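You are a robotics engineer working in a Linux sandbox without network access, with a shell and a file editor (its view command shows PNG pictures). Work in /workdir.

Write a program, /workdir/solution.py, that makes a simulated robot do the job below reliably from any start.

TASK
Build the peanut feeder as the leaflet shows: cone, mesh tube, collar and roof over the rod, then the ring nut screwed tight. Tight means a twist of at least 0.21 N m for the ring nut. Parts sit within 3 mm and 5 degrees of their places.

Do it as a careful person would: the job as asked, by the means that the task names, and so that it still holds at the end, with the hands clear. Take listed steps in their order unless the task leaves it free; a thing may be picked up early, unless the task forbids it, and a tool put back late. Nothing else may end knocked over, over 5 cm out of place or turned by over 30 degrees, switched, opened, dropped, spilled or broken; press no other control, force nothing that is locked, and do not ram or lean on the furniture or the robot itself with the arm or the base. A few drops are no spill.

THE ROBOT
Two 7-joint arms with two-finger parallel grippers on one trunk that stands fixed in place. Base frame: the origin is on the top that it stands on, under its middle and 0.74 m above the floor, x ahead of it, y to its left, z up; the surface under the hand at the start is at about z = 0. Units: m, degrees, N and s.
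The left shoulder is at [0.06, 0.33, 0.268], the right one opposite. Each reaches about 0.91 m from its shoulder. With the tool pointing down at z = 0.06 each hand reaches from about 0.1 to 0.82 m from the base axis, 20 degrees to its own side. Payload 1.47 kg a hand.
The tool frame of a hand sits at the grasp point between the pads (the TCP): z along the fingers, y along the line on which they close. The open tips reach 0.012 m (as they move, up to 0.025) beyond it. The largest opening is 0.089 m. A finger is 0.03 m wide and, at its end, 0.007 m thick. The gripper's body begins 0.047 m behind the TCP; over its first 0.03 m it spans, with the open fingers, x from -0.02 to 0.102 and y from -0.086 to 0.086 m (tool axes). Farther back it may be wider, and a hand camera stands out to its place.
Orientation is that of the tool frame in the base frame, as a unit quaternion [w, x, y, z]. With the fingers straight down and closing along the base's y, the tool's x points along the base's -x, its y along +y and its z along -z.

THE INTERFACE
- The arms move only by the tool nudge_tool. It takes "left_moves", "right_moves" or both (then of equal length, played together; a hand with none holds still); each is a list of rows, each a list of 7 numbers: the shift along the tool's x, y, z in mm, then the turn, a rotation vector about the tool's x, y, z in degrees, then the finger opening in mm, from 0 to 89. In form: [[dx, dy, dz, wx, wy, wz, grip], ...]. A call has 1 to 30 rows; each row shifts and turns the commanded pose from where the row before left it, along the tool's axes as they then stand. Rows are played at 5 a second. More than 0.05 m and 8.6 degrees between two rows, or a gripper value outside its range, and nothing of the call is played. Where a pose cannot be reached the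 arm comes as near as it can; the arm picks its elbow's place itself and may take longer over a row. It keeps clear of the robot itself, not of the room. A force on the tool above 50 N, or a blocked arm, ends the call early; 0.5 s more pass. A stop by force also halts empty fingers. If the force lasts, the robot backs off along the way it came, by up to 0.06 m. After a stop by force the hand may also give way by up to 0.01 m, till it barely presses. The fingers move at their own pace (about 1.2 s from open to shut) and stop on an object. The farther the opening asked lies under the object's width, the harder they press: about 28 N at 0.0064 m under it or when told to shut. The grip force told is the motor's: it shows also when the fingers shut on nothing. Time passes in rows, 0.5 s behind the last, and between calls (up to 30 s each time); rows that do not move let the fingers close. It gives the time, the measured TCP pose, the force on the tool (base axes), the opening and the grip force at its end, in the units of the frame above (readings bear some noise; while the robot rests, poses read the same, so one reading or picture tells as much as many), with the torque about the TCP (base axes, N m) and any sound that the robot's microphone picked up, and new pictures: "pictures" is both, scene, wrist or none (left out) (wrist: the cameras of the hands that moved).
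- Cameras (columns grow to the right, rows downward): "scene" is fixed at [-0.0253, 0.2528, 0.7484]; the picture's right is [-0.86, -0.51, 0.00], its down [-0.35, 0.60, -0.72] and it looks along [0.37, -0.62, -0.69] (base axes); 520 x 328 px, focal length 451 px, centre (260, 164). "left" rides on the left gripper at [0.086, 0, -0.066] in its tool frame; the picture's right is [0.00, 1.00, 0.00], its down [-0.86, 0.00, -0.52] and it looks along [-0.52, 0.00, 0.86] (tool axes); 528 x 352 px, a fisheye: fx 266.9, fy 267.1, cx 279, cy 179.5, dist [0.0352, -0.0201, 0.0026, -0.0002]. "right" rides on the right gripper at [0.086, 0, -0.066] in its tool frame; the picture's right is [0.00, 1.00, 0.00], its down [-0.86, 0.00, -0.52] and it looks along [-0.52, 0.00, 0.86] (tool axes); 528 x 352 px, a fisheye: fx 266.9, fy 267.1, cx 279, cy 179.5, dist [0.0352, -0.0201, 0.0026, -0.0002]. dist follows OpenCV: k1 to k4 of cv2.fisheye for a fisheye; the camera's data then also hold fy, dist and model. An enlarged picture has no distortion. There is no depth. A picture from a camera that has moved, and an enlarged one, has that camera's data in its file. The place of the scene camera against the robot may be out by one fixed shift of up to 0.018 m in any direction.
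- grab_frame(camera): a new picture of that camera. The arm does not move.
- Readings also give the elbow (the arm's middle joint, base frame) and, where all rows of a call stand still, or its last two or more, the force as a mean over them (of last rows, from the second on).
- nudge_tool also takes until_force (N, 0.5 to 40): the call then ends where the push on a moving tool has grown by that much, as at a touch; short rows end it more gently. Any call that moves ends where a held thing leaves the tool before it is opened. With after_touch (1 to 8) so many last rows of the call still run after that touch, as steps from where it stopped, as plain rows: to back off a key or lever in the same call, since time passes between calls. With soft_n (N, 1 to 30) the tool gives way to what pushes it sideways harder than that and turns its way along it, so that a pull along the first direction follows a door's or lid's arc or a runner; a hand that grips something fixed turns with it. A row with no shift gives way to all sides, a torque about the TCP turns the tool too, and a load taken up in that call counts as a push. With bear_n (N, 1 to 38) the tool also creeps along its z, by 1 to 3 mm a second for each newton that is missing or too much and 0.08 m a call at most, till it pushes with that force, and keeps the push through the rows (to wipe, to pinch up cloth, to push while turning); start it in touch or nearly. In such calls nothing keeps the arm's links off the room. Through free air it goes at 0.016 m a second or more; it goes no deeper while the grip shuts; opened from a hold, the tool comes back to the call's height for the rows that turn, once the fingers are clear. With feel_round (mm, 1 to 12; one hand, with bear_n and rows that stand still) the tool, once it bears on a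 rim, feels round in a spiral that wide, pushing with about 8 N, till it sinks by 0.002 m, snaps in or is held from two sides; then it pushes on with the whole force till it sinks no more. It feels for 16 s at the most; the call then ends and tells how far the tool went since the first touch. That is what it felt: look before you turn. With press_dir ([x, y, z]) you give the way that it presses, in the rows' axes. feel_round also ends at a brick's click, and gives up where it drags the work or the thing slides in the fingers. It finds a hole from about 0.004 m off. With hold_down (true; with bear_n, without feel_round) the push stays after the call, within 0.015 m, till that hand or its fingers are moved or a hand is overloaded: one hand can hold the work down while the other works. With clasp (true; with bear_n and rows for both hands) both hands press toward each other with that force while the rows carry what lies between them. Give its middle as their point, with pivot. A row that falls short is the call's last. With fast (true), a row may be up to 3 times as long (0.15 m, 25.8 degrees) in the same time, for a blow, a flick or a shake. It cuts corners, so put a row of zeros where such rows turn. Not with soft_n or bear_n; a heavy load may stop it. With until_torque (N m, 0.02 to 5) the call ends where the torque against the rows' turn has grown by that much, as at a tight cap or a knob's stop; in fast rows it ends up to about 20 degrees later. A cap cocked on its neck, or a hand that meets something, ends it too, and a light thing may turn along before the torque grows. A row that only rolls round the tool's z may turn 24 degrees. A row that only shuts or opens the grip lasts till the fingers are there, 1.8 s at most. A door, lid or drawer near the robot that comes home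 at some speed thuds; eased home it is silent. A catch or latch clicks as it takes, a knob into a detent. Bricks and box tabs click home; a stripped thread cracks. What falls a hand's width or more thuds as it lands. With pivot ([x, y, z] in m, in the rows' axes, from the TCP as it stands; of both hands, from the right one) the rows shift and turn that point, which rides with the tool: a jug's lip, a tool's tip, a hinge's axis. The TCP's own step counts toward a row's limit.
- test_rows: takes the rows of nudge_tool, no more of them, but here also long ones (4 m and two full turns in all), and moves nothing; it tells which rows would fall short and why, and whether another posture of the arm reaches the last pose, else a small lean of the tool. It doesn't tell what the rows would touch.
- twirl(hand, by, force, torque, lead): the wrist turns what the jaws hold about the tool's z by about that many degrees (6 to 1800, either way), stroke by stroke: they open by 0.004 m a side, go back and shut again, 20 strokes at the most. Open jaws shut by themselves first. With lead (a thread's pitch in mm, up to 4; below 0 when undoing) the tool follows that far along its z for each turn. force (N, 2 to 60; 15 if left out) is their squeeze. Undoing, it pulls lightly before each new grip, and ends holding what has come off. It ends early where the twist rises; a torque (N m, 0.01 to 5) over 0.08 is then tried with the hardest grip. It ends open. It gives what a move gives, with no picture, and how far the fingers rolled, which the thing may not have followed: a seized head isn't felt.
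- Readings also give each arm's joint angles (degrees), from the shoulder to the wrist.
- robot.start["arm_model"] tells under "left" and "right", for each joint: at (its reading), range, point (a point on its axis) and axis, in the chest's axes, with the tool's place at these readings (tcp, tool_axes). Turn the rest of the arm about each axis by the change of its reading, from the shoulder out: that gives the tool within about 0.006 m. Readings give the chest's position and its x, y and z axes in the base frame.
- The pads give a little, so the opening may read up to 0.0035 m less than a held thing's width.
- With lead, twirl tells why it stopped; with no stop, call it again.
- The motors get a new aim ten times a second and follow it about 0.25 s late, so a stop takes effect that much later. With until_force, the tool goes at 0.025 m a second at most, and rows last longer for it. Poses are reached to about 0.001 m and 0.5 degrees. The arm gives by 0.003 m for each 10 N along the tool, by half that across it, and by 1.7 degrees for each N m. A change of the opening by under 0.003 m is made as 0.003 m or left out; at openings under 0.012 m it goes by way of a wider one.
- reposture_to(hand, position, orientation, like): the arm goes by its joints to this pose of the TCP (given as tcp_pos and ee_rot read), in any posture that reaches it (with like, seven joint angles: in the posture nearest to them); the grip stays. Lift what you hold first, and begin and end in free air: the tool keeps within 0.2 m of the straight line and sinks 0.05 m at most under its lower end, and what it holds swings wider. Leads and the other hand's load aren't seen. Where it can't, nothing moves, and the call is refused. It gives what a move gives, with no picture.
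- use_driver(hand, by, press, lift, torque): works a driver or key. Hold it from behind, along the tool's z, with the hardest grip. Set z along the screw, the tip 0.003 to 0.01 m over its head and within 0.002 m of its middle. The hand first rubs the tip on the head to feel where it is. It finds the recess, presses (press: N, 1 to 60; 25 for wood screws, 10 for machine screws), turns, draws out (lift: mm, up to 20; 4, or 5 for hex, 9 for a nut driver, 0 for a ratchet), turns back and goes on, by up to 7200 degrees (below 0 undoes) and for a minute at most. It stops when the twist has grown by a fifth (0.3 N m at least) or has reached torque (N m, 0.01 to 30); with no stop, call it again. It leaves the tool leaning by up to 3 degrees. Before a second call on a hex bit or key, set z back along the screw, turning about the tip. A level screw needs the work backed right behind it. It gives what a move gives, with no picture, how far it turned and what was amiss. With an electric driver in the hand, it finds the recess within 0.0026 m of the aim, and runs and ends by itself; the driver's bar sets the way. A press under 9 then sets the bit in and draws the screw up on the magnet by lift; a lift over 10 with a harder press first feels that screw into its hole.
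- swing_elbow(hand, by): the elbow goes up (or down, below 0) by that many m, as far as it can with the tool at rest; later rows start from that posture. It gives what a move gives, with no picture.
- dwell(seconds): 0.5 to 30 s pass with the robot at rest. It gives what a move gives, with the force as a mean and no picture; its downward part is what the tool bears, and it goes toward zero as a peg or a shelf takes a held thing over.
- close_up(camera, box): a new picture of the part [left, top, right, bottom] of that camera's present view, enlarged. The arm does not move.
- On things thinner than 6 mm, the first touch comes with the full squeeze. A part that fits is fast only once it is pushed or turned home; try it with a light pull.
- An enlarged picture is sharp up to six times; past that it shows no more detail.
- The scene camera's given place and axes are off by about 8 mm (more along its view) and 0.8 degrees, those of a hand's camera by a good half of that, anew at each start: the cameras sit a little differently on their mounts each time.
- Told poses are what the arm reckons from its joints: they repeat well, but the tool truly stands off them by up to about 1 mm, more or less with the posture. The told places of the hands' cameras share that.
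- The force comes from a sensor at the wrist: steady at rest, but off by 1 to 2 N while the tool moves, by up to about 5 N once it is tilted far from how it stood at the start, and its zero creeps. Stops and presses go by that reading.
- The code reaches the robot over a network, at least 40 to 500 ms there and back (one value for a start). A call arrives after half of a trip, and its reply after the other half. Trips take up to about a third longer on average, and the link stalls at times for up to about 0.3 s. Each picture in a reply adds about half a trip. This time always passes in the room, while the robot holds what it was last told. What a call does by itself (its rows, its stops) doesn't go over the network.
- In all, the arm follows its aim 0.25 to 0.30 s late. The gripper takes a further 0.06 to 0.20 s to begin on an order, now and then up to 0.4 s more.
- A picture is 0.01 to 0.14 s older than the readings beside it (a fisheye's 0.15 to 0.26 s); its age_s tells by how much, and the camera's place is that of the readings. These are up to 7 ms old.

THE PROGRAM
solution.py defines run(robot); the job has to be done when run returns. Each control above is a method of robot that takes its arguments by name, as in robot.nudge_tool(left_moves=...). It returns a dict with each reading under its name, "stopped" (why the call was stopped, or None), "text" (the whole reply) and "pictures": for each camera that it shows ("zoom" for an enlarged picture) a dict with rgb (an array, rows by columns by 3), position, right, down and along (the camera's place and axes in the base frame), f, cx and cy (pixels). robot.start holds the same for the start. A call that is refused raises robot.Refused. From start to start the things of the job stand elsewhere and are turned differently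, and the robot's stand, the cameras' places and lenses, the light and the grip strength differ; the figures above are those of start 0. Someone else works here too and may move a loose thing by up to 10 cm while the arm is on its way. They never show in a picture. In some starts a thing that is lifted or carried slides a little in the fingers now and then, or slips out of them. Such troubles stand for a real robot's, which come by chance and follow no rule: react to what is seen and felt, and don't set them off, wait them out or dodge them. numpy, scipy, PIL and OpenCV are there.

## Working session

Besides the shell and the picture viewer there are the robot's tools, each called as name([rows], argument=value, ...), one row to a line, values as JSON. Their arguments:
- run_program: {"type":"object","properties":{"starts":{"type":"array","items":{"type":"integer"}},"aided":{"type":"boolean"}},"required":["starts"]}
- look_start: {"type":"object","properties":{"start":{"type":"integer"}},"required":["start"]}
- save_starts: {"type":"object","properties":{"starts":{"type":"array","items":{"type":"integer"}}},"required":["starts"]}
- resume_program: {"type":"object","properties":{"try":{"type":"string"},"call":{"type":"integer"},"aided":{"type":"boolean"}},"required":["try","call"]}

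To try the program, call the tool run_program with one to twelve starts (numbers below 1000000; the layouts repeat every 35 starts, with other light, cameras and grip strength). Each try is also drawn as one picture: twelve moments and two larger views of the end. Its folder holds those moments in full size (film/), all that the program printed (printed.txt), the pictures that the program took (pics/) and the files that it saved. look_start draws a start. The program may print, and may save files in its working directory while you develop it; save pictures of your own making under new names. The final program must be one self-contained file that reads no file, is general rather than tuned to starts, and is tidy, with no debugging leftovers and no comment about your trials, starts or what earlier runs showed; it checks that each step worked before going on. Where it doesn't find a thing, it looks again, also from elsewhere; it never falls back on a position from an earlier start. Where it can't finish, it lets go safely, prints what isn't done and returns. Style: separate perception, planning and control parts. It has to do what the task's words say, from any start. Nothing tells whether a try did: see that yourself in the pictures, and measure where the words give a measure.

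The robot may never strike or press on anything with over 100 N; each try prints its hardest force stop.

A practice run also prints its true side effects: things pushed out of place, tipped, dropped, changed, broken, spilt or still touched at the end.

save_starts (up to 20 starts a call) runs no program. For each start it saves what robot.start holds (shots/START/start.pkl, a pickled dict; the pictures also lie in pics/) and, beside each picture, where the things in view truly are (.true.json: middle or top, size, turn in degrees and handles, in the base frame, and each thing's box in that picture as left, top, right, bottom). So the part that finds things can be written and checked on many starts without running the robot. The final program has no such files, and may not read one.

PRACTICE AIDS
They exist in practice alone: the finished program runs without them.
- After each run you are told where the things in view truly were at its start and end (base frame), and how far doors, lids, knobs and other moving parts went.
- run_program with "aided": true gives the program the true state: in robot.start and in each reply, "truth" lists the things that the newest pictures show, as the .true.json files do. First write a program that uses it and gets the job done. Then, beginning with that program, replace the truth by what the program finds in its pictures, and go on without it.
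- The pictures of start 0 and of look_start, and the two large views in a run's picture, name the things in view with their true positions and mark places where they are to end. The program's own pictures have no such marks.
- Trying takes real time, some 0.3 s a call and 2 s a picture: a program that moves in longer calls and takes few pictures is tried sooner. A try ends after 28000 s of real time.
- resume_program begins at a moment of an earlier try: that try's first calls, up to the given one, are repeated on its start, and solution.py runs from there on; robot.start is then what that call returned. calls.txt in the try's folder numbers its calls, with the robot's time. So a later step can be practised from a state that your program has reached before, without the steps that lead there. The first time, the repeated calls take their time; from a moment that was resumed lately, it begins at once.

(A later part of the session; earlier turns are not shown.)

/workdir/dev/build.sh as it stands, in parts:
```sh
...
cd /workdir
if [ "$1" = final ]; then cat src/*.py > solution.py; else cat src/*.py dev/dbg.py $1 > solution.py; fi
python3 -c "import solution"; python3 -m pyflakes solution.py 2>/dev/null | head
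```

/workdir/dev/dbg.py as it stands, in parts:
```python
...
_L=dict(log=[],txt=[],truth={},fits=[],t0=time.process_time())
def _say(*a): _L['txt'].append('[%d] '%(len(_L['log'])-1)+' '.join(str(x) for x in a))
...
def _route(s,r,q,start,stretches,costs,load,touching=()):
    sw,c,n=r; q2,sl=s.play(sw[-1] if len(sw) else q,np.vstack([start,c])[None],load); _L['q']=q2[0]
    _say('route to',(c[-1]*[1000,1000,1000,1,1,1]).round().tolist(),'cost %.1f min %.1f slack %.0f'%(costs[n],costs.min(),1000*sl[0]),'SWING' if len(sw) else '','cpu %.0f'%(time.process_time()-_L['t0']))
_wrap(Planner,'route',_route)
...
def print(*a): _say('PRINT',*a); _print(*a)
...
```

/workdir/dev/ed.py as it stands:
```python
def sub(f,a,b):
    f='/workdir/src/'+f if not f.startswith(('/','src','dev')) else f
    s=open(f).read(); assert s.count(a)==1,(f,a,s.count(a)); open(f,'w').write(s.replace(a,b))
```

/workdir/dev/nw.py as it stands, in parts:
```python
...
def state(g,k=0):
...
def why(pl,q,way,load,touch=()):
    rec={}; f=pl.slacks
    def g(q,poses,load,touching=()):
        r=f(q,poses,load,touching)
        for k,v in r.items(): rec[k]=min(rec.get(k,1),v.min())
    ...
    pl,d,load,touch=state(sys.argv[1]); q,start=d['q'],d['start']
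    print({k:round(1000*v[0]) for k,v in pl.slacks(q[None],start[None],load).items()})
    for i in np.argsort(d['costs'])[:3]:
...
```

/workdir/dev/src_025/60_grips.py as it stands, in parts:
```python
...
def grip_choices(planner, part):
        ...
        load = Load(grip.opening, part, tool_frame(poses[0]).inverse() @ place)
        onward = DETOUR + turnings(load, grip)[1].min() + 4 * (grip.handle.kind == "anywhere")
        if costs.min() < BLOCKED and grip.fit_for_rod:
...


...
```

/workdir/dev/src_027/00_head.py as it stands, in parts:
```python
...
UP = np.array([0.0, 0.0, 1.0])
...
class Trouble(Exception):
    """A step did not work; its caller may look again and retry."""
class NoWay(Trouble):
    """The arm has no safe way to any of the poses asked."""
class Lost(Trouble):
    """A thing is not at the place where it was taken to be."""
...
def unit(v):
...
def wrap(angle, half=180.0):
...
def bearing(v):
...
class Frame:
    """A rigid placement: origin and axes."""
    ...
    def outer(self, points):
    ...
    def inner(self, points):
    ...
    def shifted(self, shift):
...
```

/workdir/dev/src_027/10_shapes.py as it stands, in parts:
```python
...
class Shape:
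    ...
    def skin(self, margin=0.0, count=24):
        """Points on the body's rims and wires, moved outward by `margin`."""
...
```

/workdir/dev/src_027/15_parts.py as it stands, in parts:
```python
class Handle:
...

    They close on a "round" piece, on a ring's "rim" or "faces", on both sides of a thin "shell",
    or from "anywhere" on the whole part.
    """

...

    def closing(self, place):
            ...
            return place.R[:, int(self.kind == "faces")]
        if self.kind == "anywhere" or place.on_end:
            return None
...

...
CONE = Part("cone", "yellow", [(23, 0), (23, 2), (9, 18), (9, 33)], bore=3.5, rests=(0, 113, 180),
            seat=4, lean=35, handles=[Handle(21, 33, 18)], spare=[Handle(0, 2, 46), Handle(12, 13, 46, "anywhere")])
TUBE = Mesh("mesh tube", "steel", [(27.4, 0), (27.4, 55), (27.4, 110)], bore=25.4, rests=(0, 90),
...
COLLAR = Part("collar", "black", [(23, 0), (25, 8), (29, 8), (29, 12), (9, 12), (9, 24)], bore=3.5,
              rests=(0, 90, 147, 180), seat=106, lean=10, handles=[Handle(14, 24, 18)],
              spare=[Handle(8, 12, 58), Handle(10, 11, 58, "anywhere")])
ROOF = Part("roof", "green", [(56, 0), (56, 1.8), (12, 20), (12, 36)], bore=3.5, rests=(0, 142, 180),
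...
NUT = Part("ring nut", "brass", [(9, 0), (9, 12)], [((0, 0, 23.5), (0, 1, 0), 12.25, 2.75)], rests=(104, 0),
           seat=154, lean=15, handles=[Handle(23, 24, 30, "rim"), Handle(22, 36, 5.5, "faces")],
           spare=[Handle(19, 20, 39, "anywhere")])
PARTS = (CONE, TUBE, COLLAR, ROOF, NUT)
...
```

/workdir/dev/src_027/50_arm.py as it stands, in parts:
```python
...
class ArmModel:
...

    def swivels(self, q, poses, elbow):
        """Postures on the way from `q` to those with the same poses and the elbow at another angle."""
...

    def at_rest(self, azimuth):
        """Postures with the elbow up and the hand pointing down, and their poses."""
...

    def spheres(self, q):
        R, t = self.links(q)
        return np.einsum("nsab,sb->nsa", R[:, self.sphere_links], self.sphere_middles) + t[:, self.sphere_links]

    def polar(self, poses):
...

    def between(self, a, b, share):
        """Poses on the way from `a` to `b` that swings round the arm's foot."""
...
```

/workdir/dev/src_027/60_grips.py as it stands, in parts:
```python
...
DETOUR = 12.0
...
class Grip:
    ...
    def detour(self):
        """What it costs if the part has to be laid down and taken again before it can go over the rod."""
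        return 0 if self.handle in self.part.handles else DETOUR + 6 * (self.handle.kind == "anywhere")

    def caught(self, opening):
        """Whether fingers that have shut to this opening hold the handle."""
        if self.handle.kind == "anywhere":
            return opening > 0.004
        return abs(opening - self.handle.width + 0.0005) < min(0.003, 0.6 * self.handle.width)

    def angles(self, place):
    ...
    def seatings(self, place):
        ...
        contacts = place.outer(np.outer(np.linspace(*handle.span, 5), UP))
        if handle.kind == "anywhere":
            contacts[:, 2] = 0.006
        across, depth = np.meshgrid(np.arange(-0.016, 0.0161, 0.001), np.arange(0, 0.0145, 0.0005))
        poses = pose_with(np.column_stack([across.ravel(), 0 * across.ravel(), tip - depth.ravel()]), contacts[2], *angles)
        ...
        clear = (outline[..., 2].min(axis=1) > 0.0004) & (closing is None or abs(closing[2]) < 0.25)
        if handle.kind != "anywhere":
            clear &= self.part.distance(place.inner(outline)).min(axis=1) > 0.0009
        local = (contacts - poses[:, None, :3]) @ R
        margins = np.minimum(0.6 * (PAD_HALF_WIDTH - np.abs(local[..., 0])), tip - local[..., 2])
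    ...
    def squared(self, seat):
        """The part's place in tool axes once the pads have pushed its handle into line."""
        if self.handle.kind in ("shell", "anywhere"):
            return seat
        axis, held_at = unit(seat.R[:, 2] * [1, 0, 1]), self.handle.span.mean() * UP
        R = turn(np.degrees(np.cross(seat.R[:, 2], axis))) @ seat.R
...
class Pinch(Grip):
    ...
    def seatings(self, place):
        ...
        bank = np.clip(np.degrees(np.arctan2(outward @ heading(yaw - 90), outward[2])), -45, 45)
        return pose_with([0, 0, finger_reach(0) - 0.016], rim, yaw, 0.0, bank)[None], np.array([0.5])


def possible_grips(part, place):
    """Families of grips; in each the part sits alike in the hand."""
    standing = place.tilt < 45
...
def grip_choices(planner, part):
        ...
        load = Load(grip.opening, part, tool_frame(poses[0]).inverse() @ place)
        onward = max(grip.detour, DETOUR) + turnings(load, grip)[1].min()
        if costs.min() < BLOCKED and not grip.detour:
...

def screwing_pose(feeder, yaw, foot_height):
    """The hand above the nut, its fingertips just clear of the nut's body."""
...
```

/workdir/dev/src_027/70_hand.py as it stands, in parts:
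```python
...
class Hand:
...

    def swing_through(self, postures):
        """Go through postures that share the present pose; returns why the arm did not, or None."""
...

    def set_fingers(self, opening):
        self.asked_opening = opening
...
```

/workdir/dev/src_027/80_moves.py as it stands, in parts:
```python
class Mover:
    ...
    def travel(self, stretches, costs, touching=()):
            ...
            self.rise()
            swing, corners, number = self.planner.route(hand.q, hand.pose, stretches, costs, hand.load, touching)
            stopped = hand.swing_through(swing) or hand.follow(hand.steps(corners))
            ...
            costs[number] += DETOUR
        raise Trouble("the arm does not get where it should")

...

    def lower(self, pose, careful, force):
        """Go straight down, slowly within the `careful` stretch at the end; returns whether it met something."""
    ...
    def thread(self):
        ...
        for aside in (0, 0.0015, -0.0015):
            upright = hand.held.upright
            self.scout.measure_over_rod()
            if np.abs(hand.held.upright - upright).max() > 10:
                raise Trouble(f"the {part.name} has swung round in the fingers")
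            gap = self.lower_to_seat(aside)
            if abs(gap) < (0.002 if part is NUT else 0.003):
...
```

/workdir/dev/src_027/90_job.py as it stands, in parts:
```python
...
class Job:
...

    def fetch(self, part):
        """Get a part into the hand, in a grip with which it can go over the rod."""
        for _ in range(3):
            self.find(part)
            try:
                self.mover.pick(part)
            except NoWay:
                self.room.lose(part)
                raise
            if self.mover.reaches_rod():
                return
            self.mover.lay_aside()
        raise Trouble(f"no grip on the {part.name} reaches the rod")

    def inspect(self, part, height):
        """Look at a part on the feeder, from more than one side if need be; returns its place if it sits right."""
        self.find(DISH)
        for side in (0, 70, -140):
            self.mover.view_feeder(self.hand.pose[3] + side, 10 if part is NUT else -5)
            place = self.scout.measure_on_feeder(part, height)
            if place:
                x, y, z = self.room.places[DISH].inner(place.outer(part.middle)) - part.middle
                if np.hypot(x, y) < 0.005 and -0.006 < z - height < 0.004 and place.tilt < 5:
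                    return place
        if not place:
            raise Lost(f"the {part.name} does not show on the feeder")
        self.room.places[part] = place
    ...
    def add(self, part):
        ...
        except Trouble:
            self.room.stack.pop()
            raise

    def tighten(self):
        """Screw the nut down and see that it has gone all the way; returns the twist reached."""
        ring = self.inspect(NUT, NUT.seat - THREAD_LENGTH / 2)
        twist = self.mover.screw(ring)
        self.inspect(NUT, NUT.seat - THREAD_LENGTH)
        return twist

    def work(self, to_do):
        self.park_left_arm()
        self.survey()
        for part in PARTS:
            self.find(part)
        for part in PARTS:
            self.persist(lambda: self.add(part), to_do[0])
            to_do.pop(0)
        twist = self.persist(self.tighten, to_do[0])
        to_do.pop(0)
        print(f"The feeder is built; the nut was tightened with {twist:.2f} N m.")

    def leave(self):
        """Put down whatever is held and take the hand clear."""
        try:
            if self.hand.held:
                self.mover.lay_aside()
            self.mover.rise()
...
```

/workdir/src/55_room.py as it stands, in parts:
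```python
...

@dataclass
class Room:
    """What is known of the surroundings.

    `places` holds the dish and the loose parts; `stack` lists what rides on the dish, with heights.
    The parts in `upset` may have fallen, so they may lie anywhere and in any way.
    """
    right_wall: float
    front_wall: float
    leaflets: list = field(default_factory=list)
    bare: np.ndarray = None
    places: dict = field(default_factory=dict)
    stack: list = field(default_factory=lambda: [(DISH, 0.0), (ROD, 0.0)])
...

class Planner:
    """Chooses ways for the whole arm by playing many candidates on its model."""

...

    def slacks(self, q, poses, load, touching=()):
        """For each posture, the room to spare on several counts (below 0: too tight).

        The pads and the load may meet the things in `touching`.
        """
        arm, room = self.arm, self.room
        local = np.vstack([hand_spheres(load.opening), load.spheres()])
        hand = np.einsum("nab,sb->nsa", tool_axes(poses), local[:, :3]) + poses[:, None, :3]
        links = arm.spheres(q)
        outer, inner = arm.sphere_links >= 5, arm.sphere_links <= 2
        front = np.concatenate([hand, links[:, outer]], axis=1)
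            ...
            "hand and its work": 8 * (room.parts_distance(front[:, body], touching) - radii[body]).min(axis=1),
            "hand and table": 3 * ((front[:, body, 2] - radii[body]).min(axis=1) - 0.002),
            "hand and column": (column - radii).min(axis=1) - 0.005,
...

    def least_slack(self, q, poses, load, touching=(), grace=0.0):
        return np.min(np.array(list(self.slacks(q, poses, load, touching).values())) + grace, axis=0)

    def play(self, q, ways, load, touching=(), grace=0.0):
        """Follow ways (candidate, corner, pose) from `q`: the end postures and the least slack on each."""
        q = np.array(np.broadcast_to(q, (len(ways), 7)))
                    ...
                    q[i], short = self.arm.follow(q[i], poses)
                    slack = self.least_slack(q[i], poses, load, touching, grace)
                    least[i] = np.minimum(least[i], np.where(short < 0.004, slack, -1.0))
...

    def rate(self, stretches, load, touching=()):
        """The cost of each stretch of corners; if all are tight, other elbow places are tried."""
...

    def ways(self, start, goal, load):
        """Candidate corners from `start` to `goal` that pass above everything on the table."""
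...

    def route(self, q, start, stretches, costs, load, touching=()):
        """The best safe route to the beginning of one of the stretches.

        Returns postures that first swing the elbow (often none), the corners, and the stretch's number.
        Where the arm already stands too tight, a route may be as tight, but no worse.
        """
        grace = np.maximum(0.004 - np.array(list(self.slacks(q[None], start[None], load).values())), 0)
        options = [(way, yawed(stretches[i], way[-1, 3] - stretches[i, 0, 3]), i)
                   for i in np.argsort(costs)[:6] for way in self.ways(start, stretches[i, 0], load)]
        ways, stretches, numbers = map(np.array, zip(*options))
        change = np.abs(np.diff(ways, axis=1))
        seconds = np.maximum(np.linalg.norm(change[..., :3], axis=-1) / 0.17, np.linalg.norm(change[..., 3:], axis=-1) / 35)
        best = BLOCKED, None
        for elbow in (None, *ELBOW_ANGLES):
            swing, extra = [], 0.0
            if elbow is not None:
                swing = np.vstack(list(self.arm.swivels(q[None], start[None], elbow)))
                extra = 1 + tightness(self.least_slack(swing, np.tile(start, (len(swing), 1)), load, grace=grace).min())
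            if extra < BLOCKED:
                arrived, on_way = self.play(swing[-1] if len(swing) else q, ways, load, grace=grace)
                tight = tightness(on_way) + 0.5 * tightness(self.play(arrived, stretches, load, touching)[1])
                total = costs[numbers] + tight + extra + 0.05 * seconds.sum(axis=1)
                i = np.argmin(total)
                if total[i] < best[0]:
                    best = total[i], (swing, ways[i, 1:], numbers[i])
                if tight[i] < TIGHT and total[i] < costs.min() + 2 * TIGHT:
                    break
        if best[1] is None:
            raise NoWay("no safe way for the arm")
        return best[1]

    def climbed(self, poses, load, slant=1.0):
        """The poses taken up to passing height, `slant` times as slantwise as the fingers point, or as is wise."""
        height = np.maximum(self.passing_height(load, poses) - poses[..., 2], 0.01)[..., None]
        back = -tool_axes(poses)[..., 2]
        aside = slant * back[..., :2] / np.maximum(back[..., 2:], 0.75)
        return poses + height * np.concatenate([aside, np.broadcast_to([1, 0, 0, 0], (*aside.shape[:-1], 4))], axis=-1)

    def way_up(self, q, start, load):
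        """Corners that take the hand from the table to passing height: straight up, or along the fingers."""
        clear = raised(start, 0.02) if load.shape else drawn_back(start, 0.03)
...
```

```bash
cd /workdir && cat > /tmp/e.py <<'E'
from ed import sub
import re
def between(f,a,b,new):
    f='/workdir/src/'+f; s=open(f).read(); i=s.index(a); j=s.index(b,i); open(f,'w').write(s[:i]+new+s[j:])
# --- arm
between('50_arm.py','    def swivels(self','    def at_rest(self','')
sub('50_arm.py','''    def spheres(self, q):
        R, t = self.links(q)
        return np.einsum("nsab,sb->nsa", R[:, self.sphere_links], self.sphere_middles) + t[:, self.sphere_links]
''','''    def tool_at(self, q):
        R, t = self.links(q[None])
        return Frame(t[0, 7], R[0, 7]) @ self.tool

    def points_at(self, q, on_tool):
        """The middles of the links' spheres, and points given in tool axes."""
        R, t = self.links(q)
        return (np.einsum("nsab,sb->nsa", R[:, self.sphere_links], self.sphere_middles) + t[:, self.sphere_links],
                np.einsum("nab,sb->nsa", R[:, 7], self.tool.outer(on_tool)) + t[:, 7:])
''')
# --- planner
sub('55_room.py','def slacks(self, q, poses, load, touching=()):','def slacks(self, q, load, touching=(), floor=0.0):')
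sub('55_room.py','''        The pads and the load may meet the things in `touching`.
''','''        The pads and the load may meet the table and the things in `touching`; the rest has to keep above `floor`.
''')
sub('55_room.py','''        hand = np.einsum("nab,sb->nsa", tool_axes(poses), local[:, :3]) + poses[:, None, :3]
        links = arm.spheres(q)
''','''        links, hand = arm.points_at(q, local[:, :3])
''')
sub('55_room.py','.min(axis=1) - 0.002),','.min(axis=1) - floor - 0.002),')
sub('55_room.py','''    def least_slack(self, q, poses, load, touching=(), grace=0.0):
        return np.min(np.array(list(self.slacks(q, poses, load, touching).values())) + grace, axis=0)
''','''    def least_slack(self, q, load, touching=(), grace=0.0, floor=0.0):
        return np.min(np.array(list(self.slacks(q, load, touching, floor).values())) + grace, axis=0)
''')
sub('55_room.py','self.least_slack(q[i], poses, load, touching, grace)','self.least_slack(q[i], load, touching, grace)')
between('55_room.py','    def rate(self','    def ways(self','''    def is_open(self, q, way, load, touching=()):
        """Whether the arm gets along a way without using up all its margins."""
        return self.play(q, np.array([way]), load, touching)[1][0] > -0.008

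    def postures(self, stretches, load, touching=()):
        """A posture in which to begin each stretch of corners, and the stretch's cost.

        If all are tight with the elbow up, other places of the elbow are tried.
        """
        stretches = self.arm.unwound(np.concatenate([stretches[:, :1], stretches], axis=1))
        q, rest = self.arm.at_rest(self.arm.polar(stretches[:, 0])[:, 1])
        for share in np.linspace(0, 1, 9)[1:]:
            q, _ = self.arm.follow(q, self.arm.between(rest, stretches[:, 0], share), rounds=2)
        best, costs = q.copy(), tightness(self.play(q, stretches, load, touching)[1])
        for elbow in ELBOW_ANGLES if costs.min() > TIGHT else ():
            swung = self.arm.follow(q, stretches[:, 0], rounds=8, elbow=elbow)[0]
            others = 1 + tightness(self.play(swung, stretches, load, touching)[1])
            best[others < costs], costs = swung[others < costs], np.minimum(others, costs)
        return best, costs

    def rate(self, stretches, load, touching=()):
        return self.postures(stretches, load, touching)[1]

''')
between('55_room.py','    def route(self','    def climbed(self','''    def route(self, q, start, stretches, costs, load, touching=()):
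        """The best safe route to the beginning of one of the stretches.

        It leads the tool through corners or, where that is tight, the joints through postures.
        Where the arm already stands too tight, a route may be as tight, but no worse.
        """
        grace = np.maximum(0.004 - np.array(list(self.slacks(q[None], load).values())), 0)
        numbers = [i for i in np.argsort(costs)[:6] if costs[i] < BLOCKED]
        if not numbers:
            raise NoWay("no room for the arm")
        options = [(way, yawed(stretches[i], way[-1, 3] - stretches[i, 0, 3]), i)
                   for i in numbers for way in self.ways(start, stretches[i, 0], load)]
        ways, onward, goals = map(np.array, zip(*options))
        change = np.abs(np.diff(ways, axis=1))
        seconds = np.maximum(np.linalg.norm(change[..., :3], axis=-1) / 0.17, np.linalg.norm(change[..., 3:], axis=-1) / 35)
        arrived, slack = self.play(q, ways, load, grace=grace)
        tight = tightness(slack) + 0.5 * tightness(self.play(arrived, onward, load, touching)[1])
        totals = costs[goals] + tight + 0.05 * seconds.sum(axis=1)
        k = np.argmin(totals)
        best = Route(totals[k], goals[k], onward[k], corners=ways[k, 1:])
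        if tight[k] > TIGHT or totals[k] > costs.min() + 2 * TIGHT:
            for i, goal, cramped in zip(numbers, *self.postures(stretches[numbers], load, touching)):
                least = costs[i] + 0.5 * cramped + 1.5
                if least < best.cost:
                    postures, cost = self.by_joints(q, goal, load, grace)
                    route = Route(least + cost, i, self.arm.unwound(stretches[i]), postures=postures)
                    best = min(best, route, key=lambda option: option.cost)
        if best.cost > BLOCKED:
            raise NoWay("no safe way for the arm")
        return best

    def by_joints(self, q, goal, load, grace):
        """Postures from `q` to `goal` by way of one of many drawn at random, and the cost of that."""
        draw, middle = np.random.default_rng(0), (q + goal) / 2
        tools = [self.arm.tool_at(posture).p for posture in (q, goal)]
        rests = self.arm.at_rest(draw.uniform(-20, 20, 400) + bearing(np.mean(tools, axis=0) - self.arm.foot))[0]
        rests[:, 6] = middle[6]
        vias = middle + draw.random((400, 1)) * (rests - middle) + draw.random((400, 1)) * draw.normal(0, 0.7, (400, 7))
        floor = min(tools[0][2], tools[1][2], 0.16) - 0.06
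        lengths = np.abs(vias - q).max(axis=1) + np.abs(vias - goal).max(axis=1)
        kept = np.argsort(0.3 * lengths + tightness(self.least_slack(vias, load, grace=grace, floor=floor)))[:50]
        ways = np.concatenate([np.linspace(q, vias[kept], 21)[1:], np.linspace(vias[kept], goal, 21)[1:]])
        slack = self.least_slack(ways.reshape(-1, 7), load, grace=grace, floor=floor).reshape(40, -1).min(axis=0)
        costs = 0.3 * lengths[kept] + tightness(slack)
        return np.array([vias[kept[np.argmin(costs)]], goal]), costs.min()

''')
sub('55_room.py','''class Planner:
''','''@dataclass
class Route:
    """A way to the stretch with this number: through corners for the tool, or through postures."""
    cost: float
    number: int
    stretch: np.ndarray
    corners: np.ndarray = None
    postures: np.ndarray = None


class Planner:
''')
sub('50_arm.py','''    def between(self, a, b, share):''','''    def unwound(self, stretches):
        """Stretches with whole turns taken off their yaws, so that the wrist begins each within its range."""
        first = self.polar(stretches[..., :1, :])
        twist = first[..., 3] - first[..., 1]
        return yawed(stretches, wrap(twist) - twist)

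    def between(self, a, b, share):''')
# --- hand
between('70_hand.py','    def swing_through(self','    def set_fingers(self','''    def go_by_joints(self, arm_postures):
        """Go through postures in short hops; returns why the arm did not, or None."""
        for first, last in zip([self.q, *arm_postures], arm_postures):
            for q in np.linspace(first, last, int(np.abs(last - first).max() / 0.4) + 2)[1:]:
                frame = self.arm.tool_at(q)
                try:
                    stopped = self.note(self.robot.reposture_to(
                        hand=self.side, position=frame.p.tolist(), like=np.degrees(q).tolist(),
                        orientation=np.roll(Rotation.from_matrix(frame.R).as_quat(), 1).tolist()))
                except self.robot.Refused as refusal:
                    stopped = str(refusal)
                if stopped:
                    return stopped
        return None

'''.replace('arm_postures','postures'))
# --- moves
between('80_moves.py','            swing, corners, number = self.planner.route','        raise Trouble("the arm does not get where it should")','''            route = self.planner.route(hand.q, hand.pose, stretches, costs, hand.load, touching)
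            if route.postures is None:
                stopped = hand.follow(hand.steps(route.corners))
            else:
                stopped = hand.go_by_joints(route.postures)
            self.check_hold()
            if not stopped and hand.is_at(route.stretch[0]):
                hand.pose[3] = route.stretch[0, 3] + wrap(hand.pose[3] - route.stretch[0, 3])
                if self.planner.is_open(hand.q, route.stretch, hand.load, touching):
                    return route.number
            costs[route.number] += TIGHT
''')
sub('80_moves.py','''            upright = hand.held.upright
            self.scout.measure_over_rod()
            if np.abs(hand.held.upright - upright).max() > 10:
''','''            self.scout.measure_over_rod()
            way = [hand.pose, self.over_rod(part.seat + 0.02), self.over_rod(part.seat)]
            if np.abs(way[1] - hand.pose)[4:].max() > 10 or not self.planner.is_open(hand.q, way, hand.held, [DISH]):
''')
sub('80_moves.py','''    def lower(self, pose, careful, force):''','''    def drag(self, part):
        """Put the shut fingertips lightly on a part that lies badly, and draw it toward a clearing."""
        hand, place = self.hand, self.room.places[part]
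        self.rise()
        hand.asked_opening = 0.0
        stretches, costs = draggings(self.planner, part)
        _, above, touch, end = stretches[self.travel(stretches, costs, [part])]
        self.go(above, until_force=8)
        self.room.upset.add(part)
        self.room.places[part] = place.shifted((end - touch)[:3] / 2)
        self.room.lose(part)
        if self.lower(raised(touch, 0.004 - tool_frame(touch).outer(fingertips(0))[0, 2]), 0.04, 3):
            hand.line(raised(hand.pose, -0.001))
        hand.line(hand.pose + end - touch, shift=0.008, until_force=10)
        self.rise()

    def lower(self, pose, careful, force):''')
# --- grips
sub('60_grips.py','''        return 0 if self.handle in self.part.handles else DETOUR + 6 * (self.handle.kind == "anywhere")
''','''        return DETOUR * (self.handle in self.part.spare)
''')
sub('60_grips.py','''        """Whether fingers that have shut to this opening hold the handle."""
        if self.handle.kind == "anywhere":
            return opening > 0.004
        return abs(opening - self.handle.width + 0.0005) < min(0.003, 0.6 * self.handle.width)
''','''        """Whether fingers that have shut to this opening hold the handle; edges sink into the pads."""
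        width = self.handle.width
        return max(width - 0.0055, 0.3 * width) < opening < width + 0.003
''')
sub('60_grips.py','''        if handle.kind == "anywhere":
            contacts[:, 2] = 0.006
''','')
sub('60_grips.py','''        if handle.kind != "anywhere":
            clear &= self.part.distance(place.inner(outline)).min(axis=1) > 0.0009
''','''        clear &= self.part.distance(place.inner(outline)).min(axis=1) > 0.0009
''')
sub('60_grips.py','''        if self.handle.kind in ("shell", "anywhere"):
            return seat
''','')
sub('60_grips.py','''0.016], rim, yaw, 0.0, bank)[None], np.array([0.5])
''','''0.016], rim, yaw, 0.0, bank)[None], np.array([0.5])

    def squared(self, seat):
        return seat
''')
sub('60_grips.py','onward = max(grip.detour, DETOUR) + turnings','onward = DETOUR + turnings')
sub('60_grips.py','''def screwing_pose(''','''def draggings(planner, part):
    """Stretches that bring the shut fingertips down on a part and draw them some way toward a clearing."""
    place, hand = planner.room.places[part], Load(0.0)
    top = place.outer(part.middle) * [1, 1, 0] + place.outer(part.skin())[:, 2].max() * UP
    stretches, costs = [], []
    for (clearing, cost), share, bank in itertools.product(
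            planner.room.clearings(planner.arm.foot, top, part.reach), (0, 0.4, 0.8), (0, 35, -35, 50, -50)):
        way = unit((clearing - top) * [1, 1, 0])
        touch = pose_with([0, 0, finger_reach(0)], top + share * part.radius * way, YAWS[::2], 0.0, bank)
        above = raised(touch, 0.02)
        stretches.append(np.stack([planner.climbed(above, hand), above, touch, touch + [*(0.07 * way), 0, 0, 0]], axis=1))
        costs.append(np.full(len(touch), cost + 3 * share + abs(bank) / 30))
    stretches = np.concatenate(stretches)
    return stretches, np.concatenate(costs) + planner.rate(stretches, hand, [part])


def screwing_pose(''')
# --- parts
sub('15_parts.py','''    They close on a "round" piece, on a ring's "rim" or "faces", on both sides of a thin "shell",
    or from "anywhere" on the whole part.
''','''    They close on a "round" piece, on a ring's "rim" or "faces", or on both sides of a thin "shell".
''')
sub('15_parts.py','if self.kind == "anywhere" or place.on_end:','if place.on_end:')
sub('15_parts.py',', Handle(12, 13, 46, "anywhere")]',']')
sub('15_parts.py','''handles=[Handle(14, 24, 18)],
              spare=[Handle(8, 12, 58), Handle(10, 11, 58, "anywhere")])''','''handles=[Handle(14, 24, 18)], spare=[Handle(8, 12, 58)])''')
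sub('15_parts.py','''"faces")],
           spare=[Handle(19, 20, 39, "anywhere")])''','''"faces")])''')
# --- job
between('90_job.py','    def fetch(self','    def inspect(self','''    def fetch(self, part):
        """Get a part into the hand, in a grip with which it can go over the rod.

        One that cannot be gripped where it lies, or has failed to be again and again, is drawn to another place.
        """
        awkward = self.failures % 4 == 3 and part in self.room.upset
        for _ in range(5):
            self.find(part)
            try:
                if not awkward:
                    self.mover.pick(part)
            except NoWay:
                awkward = True
            if awkward:
                awkward = False
                self.mover.drag(part)
            elif self.mover.reaches_rod():
                return
            else:
                self.mover.lay_aside()
        raise Trouble(f"no grip on the {part.name} reaches the rod")

''')
between('90_job.py','        if not place:\n            raise Lost(f"the {part.name} does not show on the feeder")','    def tighten(self):','''        self.room.stack.pop()
        if not place:
            raise Lost(f"the {part.name} does not show on the feeder")
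        self.room.places[part] = place
        raise Trouble(f"the {part.name} sits askew")

    def add(self, part):
        """Put a part on the feeder and see that it sits right."""
        if self.room.stack[-1][0] is not part:
            self.put_on(part)
        self.inspect(part, part.seat)

    def put_on(self, part):
        """Bring a part over the rod; one that slipped from the fingers there may well be on it."""
        self.find(DISH)
        if self.hand.held and (self.failures % 2 == 0 or not self.mover.reaches_rod()):
            self.mover.lay_aside()
        try:
            if not self.hand.held:
                self.fetch(part)
            self.mover.thread()
        except Trouble:
            if self.hand.held or part in self.room.places or not self.mover.at_rod(self.room.last_seen[part]):
                raise
        self.room.stack.append((part, part.seat))

''')
sub('90_job.py','''        """Screw the nut down and see that it has gone all the way; returns the twist reached."""
''','''        """Screw the nut down and see that it has gone all the way; returns the twist reached."""
        if self.room.stack[-1][0] is not NUT:
            self.put_on(NUT)
''')
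# --- dev wrapper
sub('dev/dbg.py','''    sw,c,n=r; q2,sl=s.play(sw[-1] if len(sw) else q,np.vstack([start,c])[None],load); _L['q']=q2[0]
    _say('route to',(c[-1]*[1000,1000,1000,1,1,1]).round().tolist(),'cost %.1f min %.1f slack %.0f'%(costs[n],costs.min(),1000*sl[0]),'SWING' if len(sw) else '',''','''    n=r.number; _L['q']=r.postures[-1] if r.corners is None else s.play(q,np.vstack([start,r.corners])[None],load)[0][0]
    _say('route to',(r.stretch[0]*[1000,1000,1000,1,1,1]).round().tolist(),'cost %.1f min %.1f total %.1f'%(costs[n],costs.min(),r.cost),'JOINTS %s'%np.degrees(np.vstack([q,r.postures])).round().astype(int).tolist() if r.corners is None else '',''')
sub('dev/nw.py','''    def g(q,poses,load,touching=()):
        r=f(q,poses,load,touching)''','''    def g(q,load,touching=(),floor=0):
        r=f(q,load,touching,floor)''')
sub('dev/nw.py','pl.slacks(q[None],start[None],load)','pl.slacks(q[None],load)')
E
PYTHONPATH=dev python3 /tmp/e.py; bash dev/build.sh; cd dev; cat > t_rt.py <<'E'
from nw import *
for a in sys.argv[1:]:
    g,k=a.split(':'); pl,d,load,touch=state(g,int(k)); t=time.time()
    try:
        r=pl.route(d['q'],d['start'],d['stretches'],d['costs'],load,touch); print(a,'cost %.1f min %.1f'%(r.cost,d['costs'].min()),np.degrees(d['q']).round(),None if r.postures is None else np.degrees(r.postures).round().tolist())
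    except S.NoWay as e:
        print(a,e)
        if touch and touch[0] is not S.DISH:
            st,c=S.draggings(pl,touch[0]); print('drag',c.min(),st[c.argmin()],pl.room.places[touch[0]].p,time.time()-t)
    print('  %.1fs'%(time.time()-t))
E
export OMP_NUM_THREADS=1 OPENBLAS_NUM_THREADS=1; python3 t_rt.py 027_start22:1 027_start22:2 027_start22:3 027_start29:0 027_start29:1 025_start12:0 027_start34:0
```

```text
027_start22:1 cost 5.9 min 3.4 [ 142.   52. -125.  146.   27.  107.  -25.] [[85.0, 19.0, -60.0, 94.0, 30.0, 75.0, 34.0], [46.0, -28.0, 37.0, 141.0, -2.0, 86.0, 142.0]]
  1.2s
027_start22:2 cost 6.5 min 3.3 [ 154.   80. -141.  160.   36.  105.  -14.] [[104.0, 5.0, -78.0, 103.0, 7.0, 140.0, 57.0], [51.0, -26.0, 34.0, 116.0, -6.0, 109.0, 138.0]]
  1.1s
027_start22:3 no room for the arm
drag 7.063656107194384 [[  0.224  -0.298   0.193 -90.      0.    -35.   ]
 [  0.149  -0.298   0.085 -90.      0.    -35.   ]
 [  0.149  -0.298   0.065 -90.      0.    -35.   ]
 [  0.215  -0.322   0.065 -90.      0.    -35.   ]] [ 0.105 -0.292  0.016] 0.2200167179107666
  0.2s
027_start29:0 cost 14.2 min 8.9 [  52.    3.  -25.   99.    4.   83. -154.] [[60.0, 0.0, -15.0, 119.0, -15.0, 96.0, -86.0], [139.0, -27.0, -41.0, 146.0, -25.0, 102.0, -6.0]]
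  0.3s
027_start29:1 cost 14.0 min 8.9 [ 25. -21. -14. 126.  -3.  99.   4.] [[50.0, -20.0, -18.0, 121.0, -23.0, 97.0, 2.0], [160.0, -41.0, -58.0, 144.0, -32.0, 111.0, 8.0]]
  0.3s
025_start12:0 cost 3.4 min 0.6 [ 31. -29.  14. 129.  -3.  86. -62.] [[-52.0, -24.0, 53.0, 100.0, -21.0, 93.0, 34.0], [-73.0, -61.0, 118.0, 101.0, -22.0, 128.0, 117.0]]
  0.5s
027_start34:0 no room for the arm
drag 5.936296911338288 [[  0.438  -0.526   0.193   0.      0.    -35.   ]
 [  0.438  -0.619   0.061   0.      0.    -35.   ]
 [  0.438  -0.619   0.041   0.      0.    -35.   ]
 [  0.425  -0.55    0.041   0.      0.    -35.   ]] [ 0.456 -0.634  0.012] 0.15896177291870117
  0.2s
```

```bash
cd /workdir && ls && ls dev src && wc -l src/* && ls runs | tail -20
```

```text
dev
pics
runs
shots
solution.py
src
start0
dev:
a.png
b.png
base.py
bench.py
build.sh
caps.py
carve.py
dbg.py
dimfit.py
dims0.py
dims1.py
dims2.py
dims3.py
e1.py
e10.py
e11.py
e12.py
e13.py
e2.py
e3.py
e4.py
e5.py
e6.py
e7.py
e8.py
e9.py
ed.py
ev.py
fake.py
kin.py
lay.py
lib.py
log.py
low.py
m0.png
m12.png
m24.png
mk.py
mk.sh
mont.py
nw.py
rect.py
replay.py
sh.sh
slips.py
src_024
src_025
src_027
src_v1
src_v2
sum.py
sv.py
t1.py
t2.py
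t3.py
t4.py
t_arm.py
t_b.py
t_cal.py
t_dim.py
t_el.py
t_grip.py
t_held.py
t_lay.py
t_left.py
t_map.py
t_mesh.py
t_plan.py
t_res.py
t_rt.py
t_show.py
t_spot.py
t_tube.py
t_tum.py
t_wall.py
t_why.py
tab.py
vf.py
vp.py
x.py
x1.py
z10.py

src:
00_head.py
10_shapes.py
15_parts.py
17_gripper.py
20_camera.py
30_fit.py
35_table.py
40_search.py
50_arm.py
55_room.py
60_grips.py
70_hand.py
75_eyes.py
77_scout.py
80_moves.py
90_job.py
   100 src/00_head.py
   111 src/10_shapes.py
    63 src/15_parts.py
    44 src/17_gripper.py
   108 src/20_camera.py
   197 src/30_fit.py
    78 src/35_table.py
    99 src/40_search.py
   164 src/50_arm.py
   294 src/55_room.py
   211 src/60_grips.py
   106 src/70_hand.py
    40 src/75_eyes.py
   123 src/77_scout.py
   248 src/80_moves.py
   181 src/90_job.py
  2167 total
023_start9
024_start3
024_start4
024_start7
024_start8
025_start1
025_start10
025_start12
025_start22
025_start3
025_start8
026_start22
027_start17
027_start19
027_start22
027_start27
027_start29
027_start3
027_start34
027_start8
```

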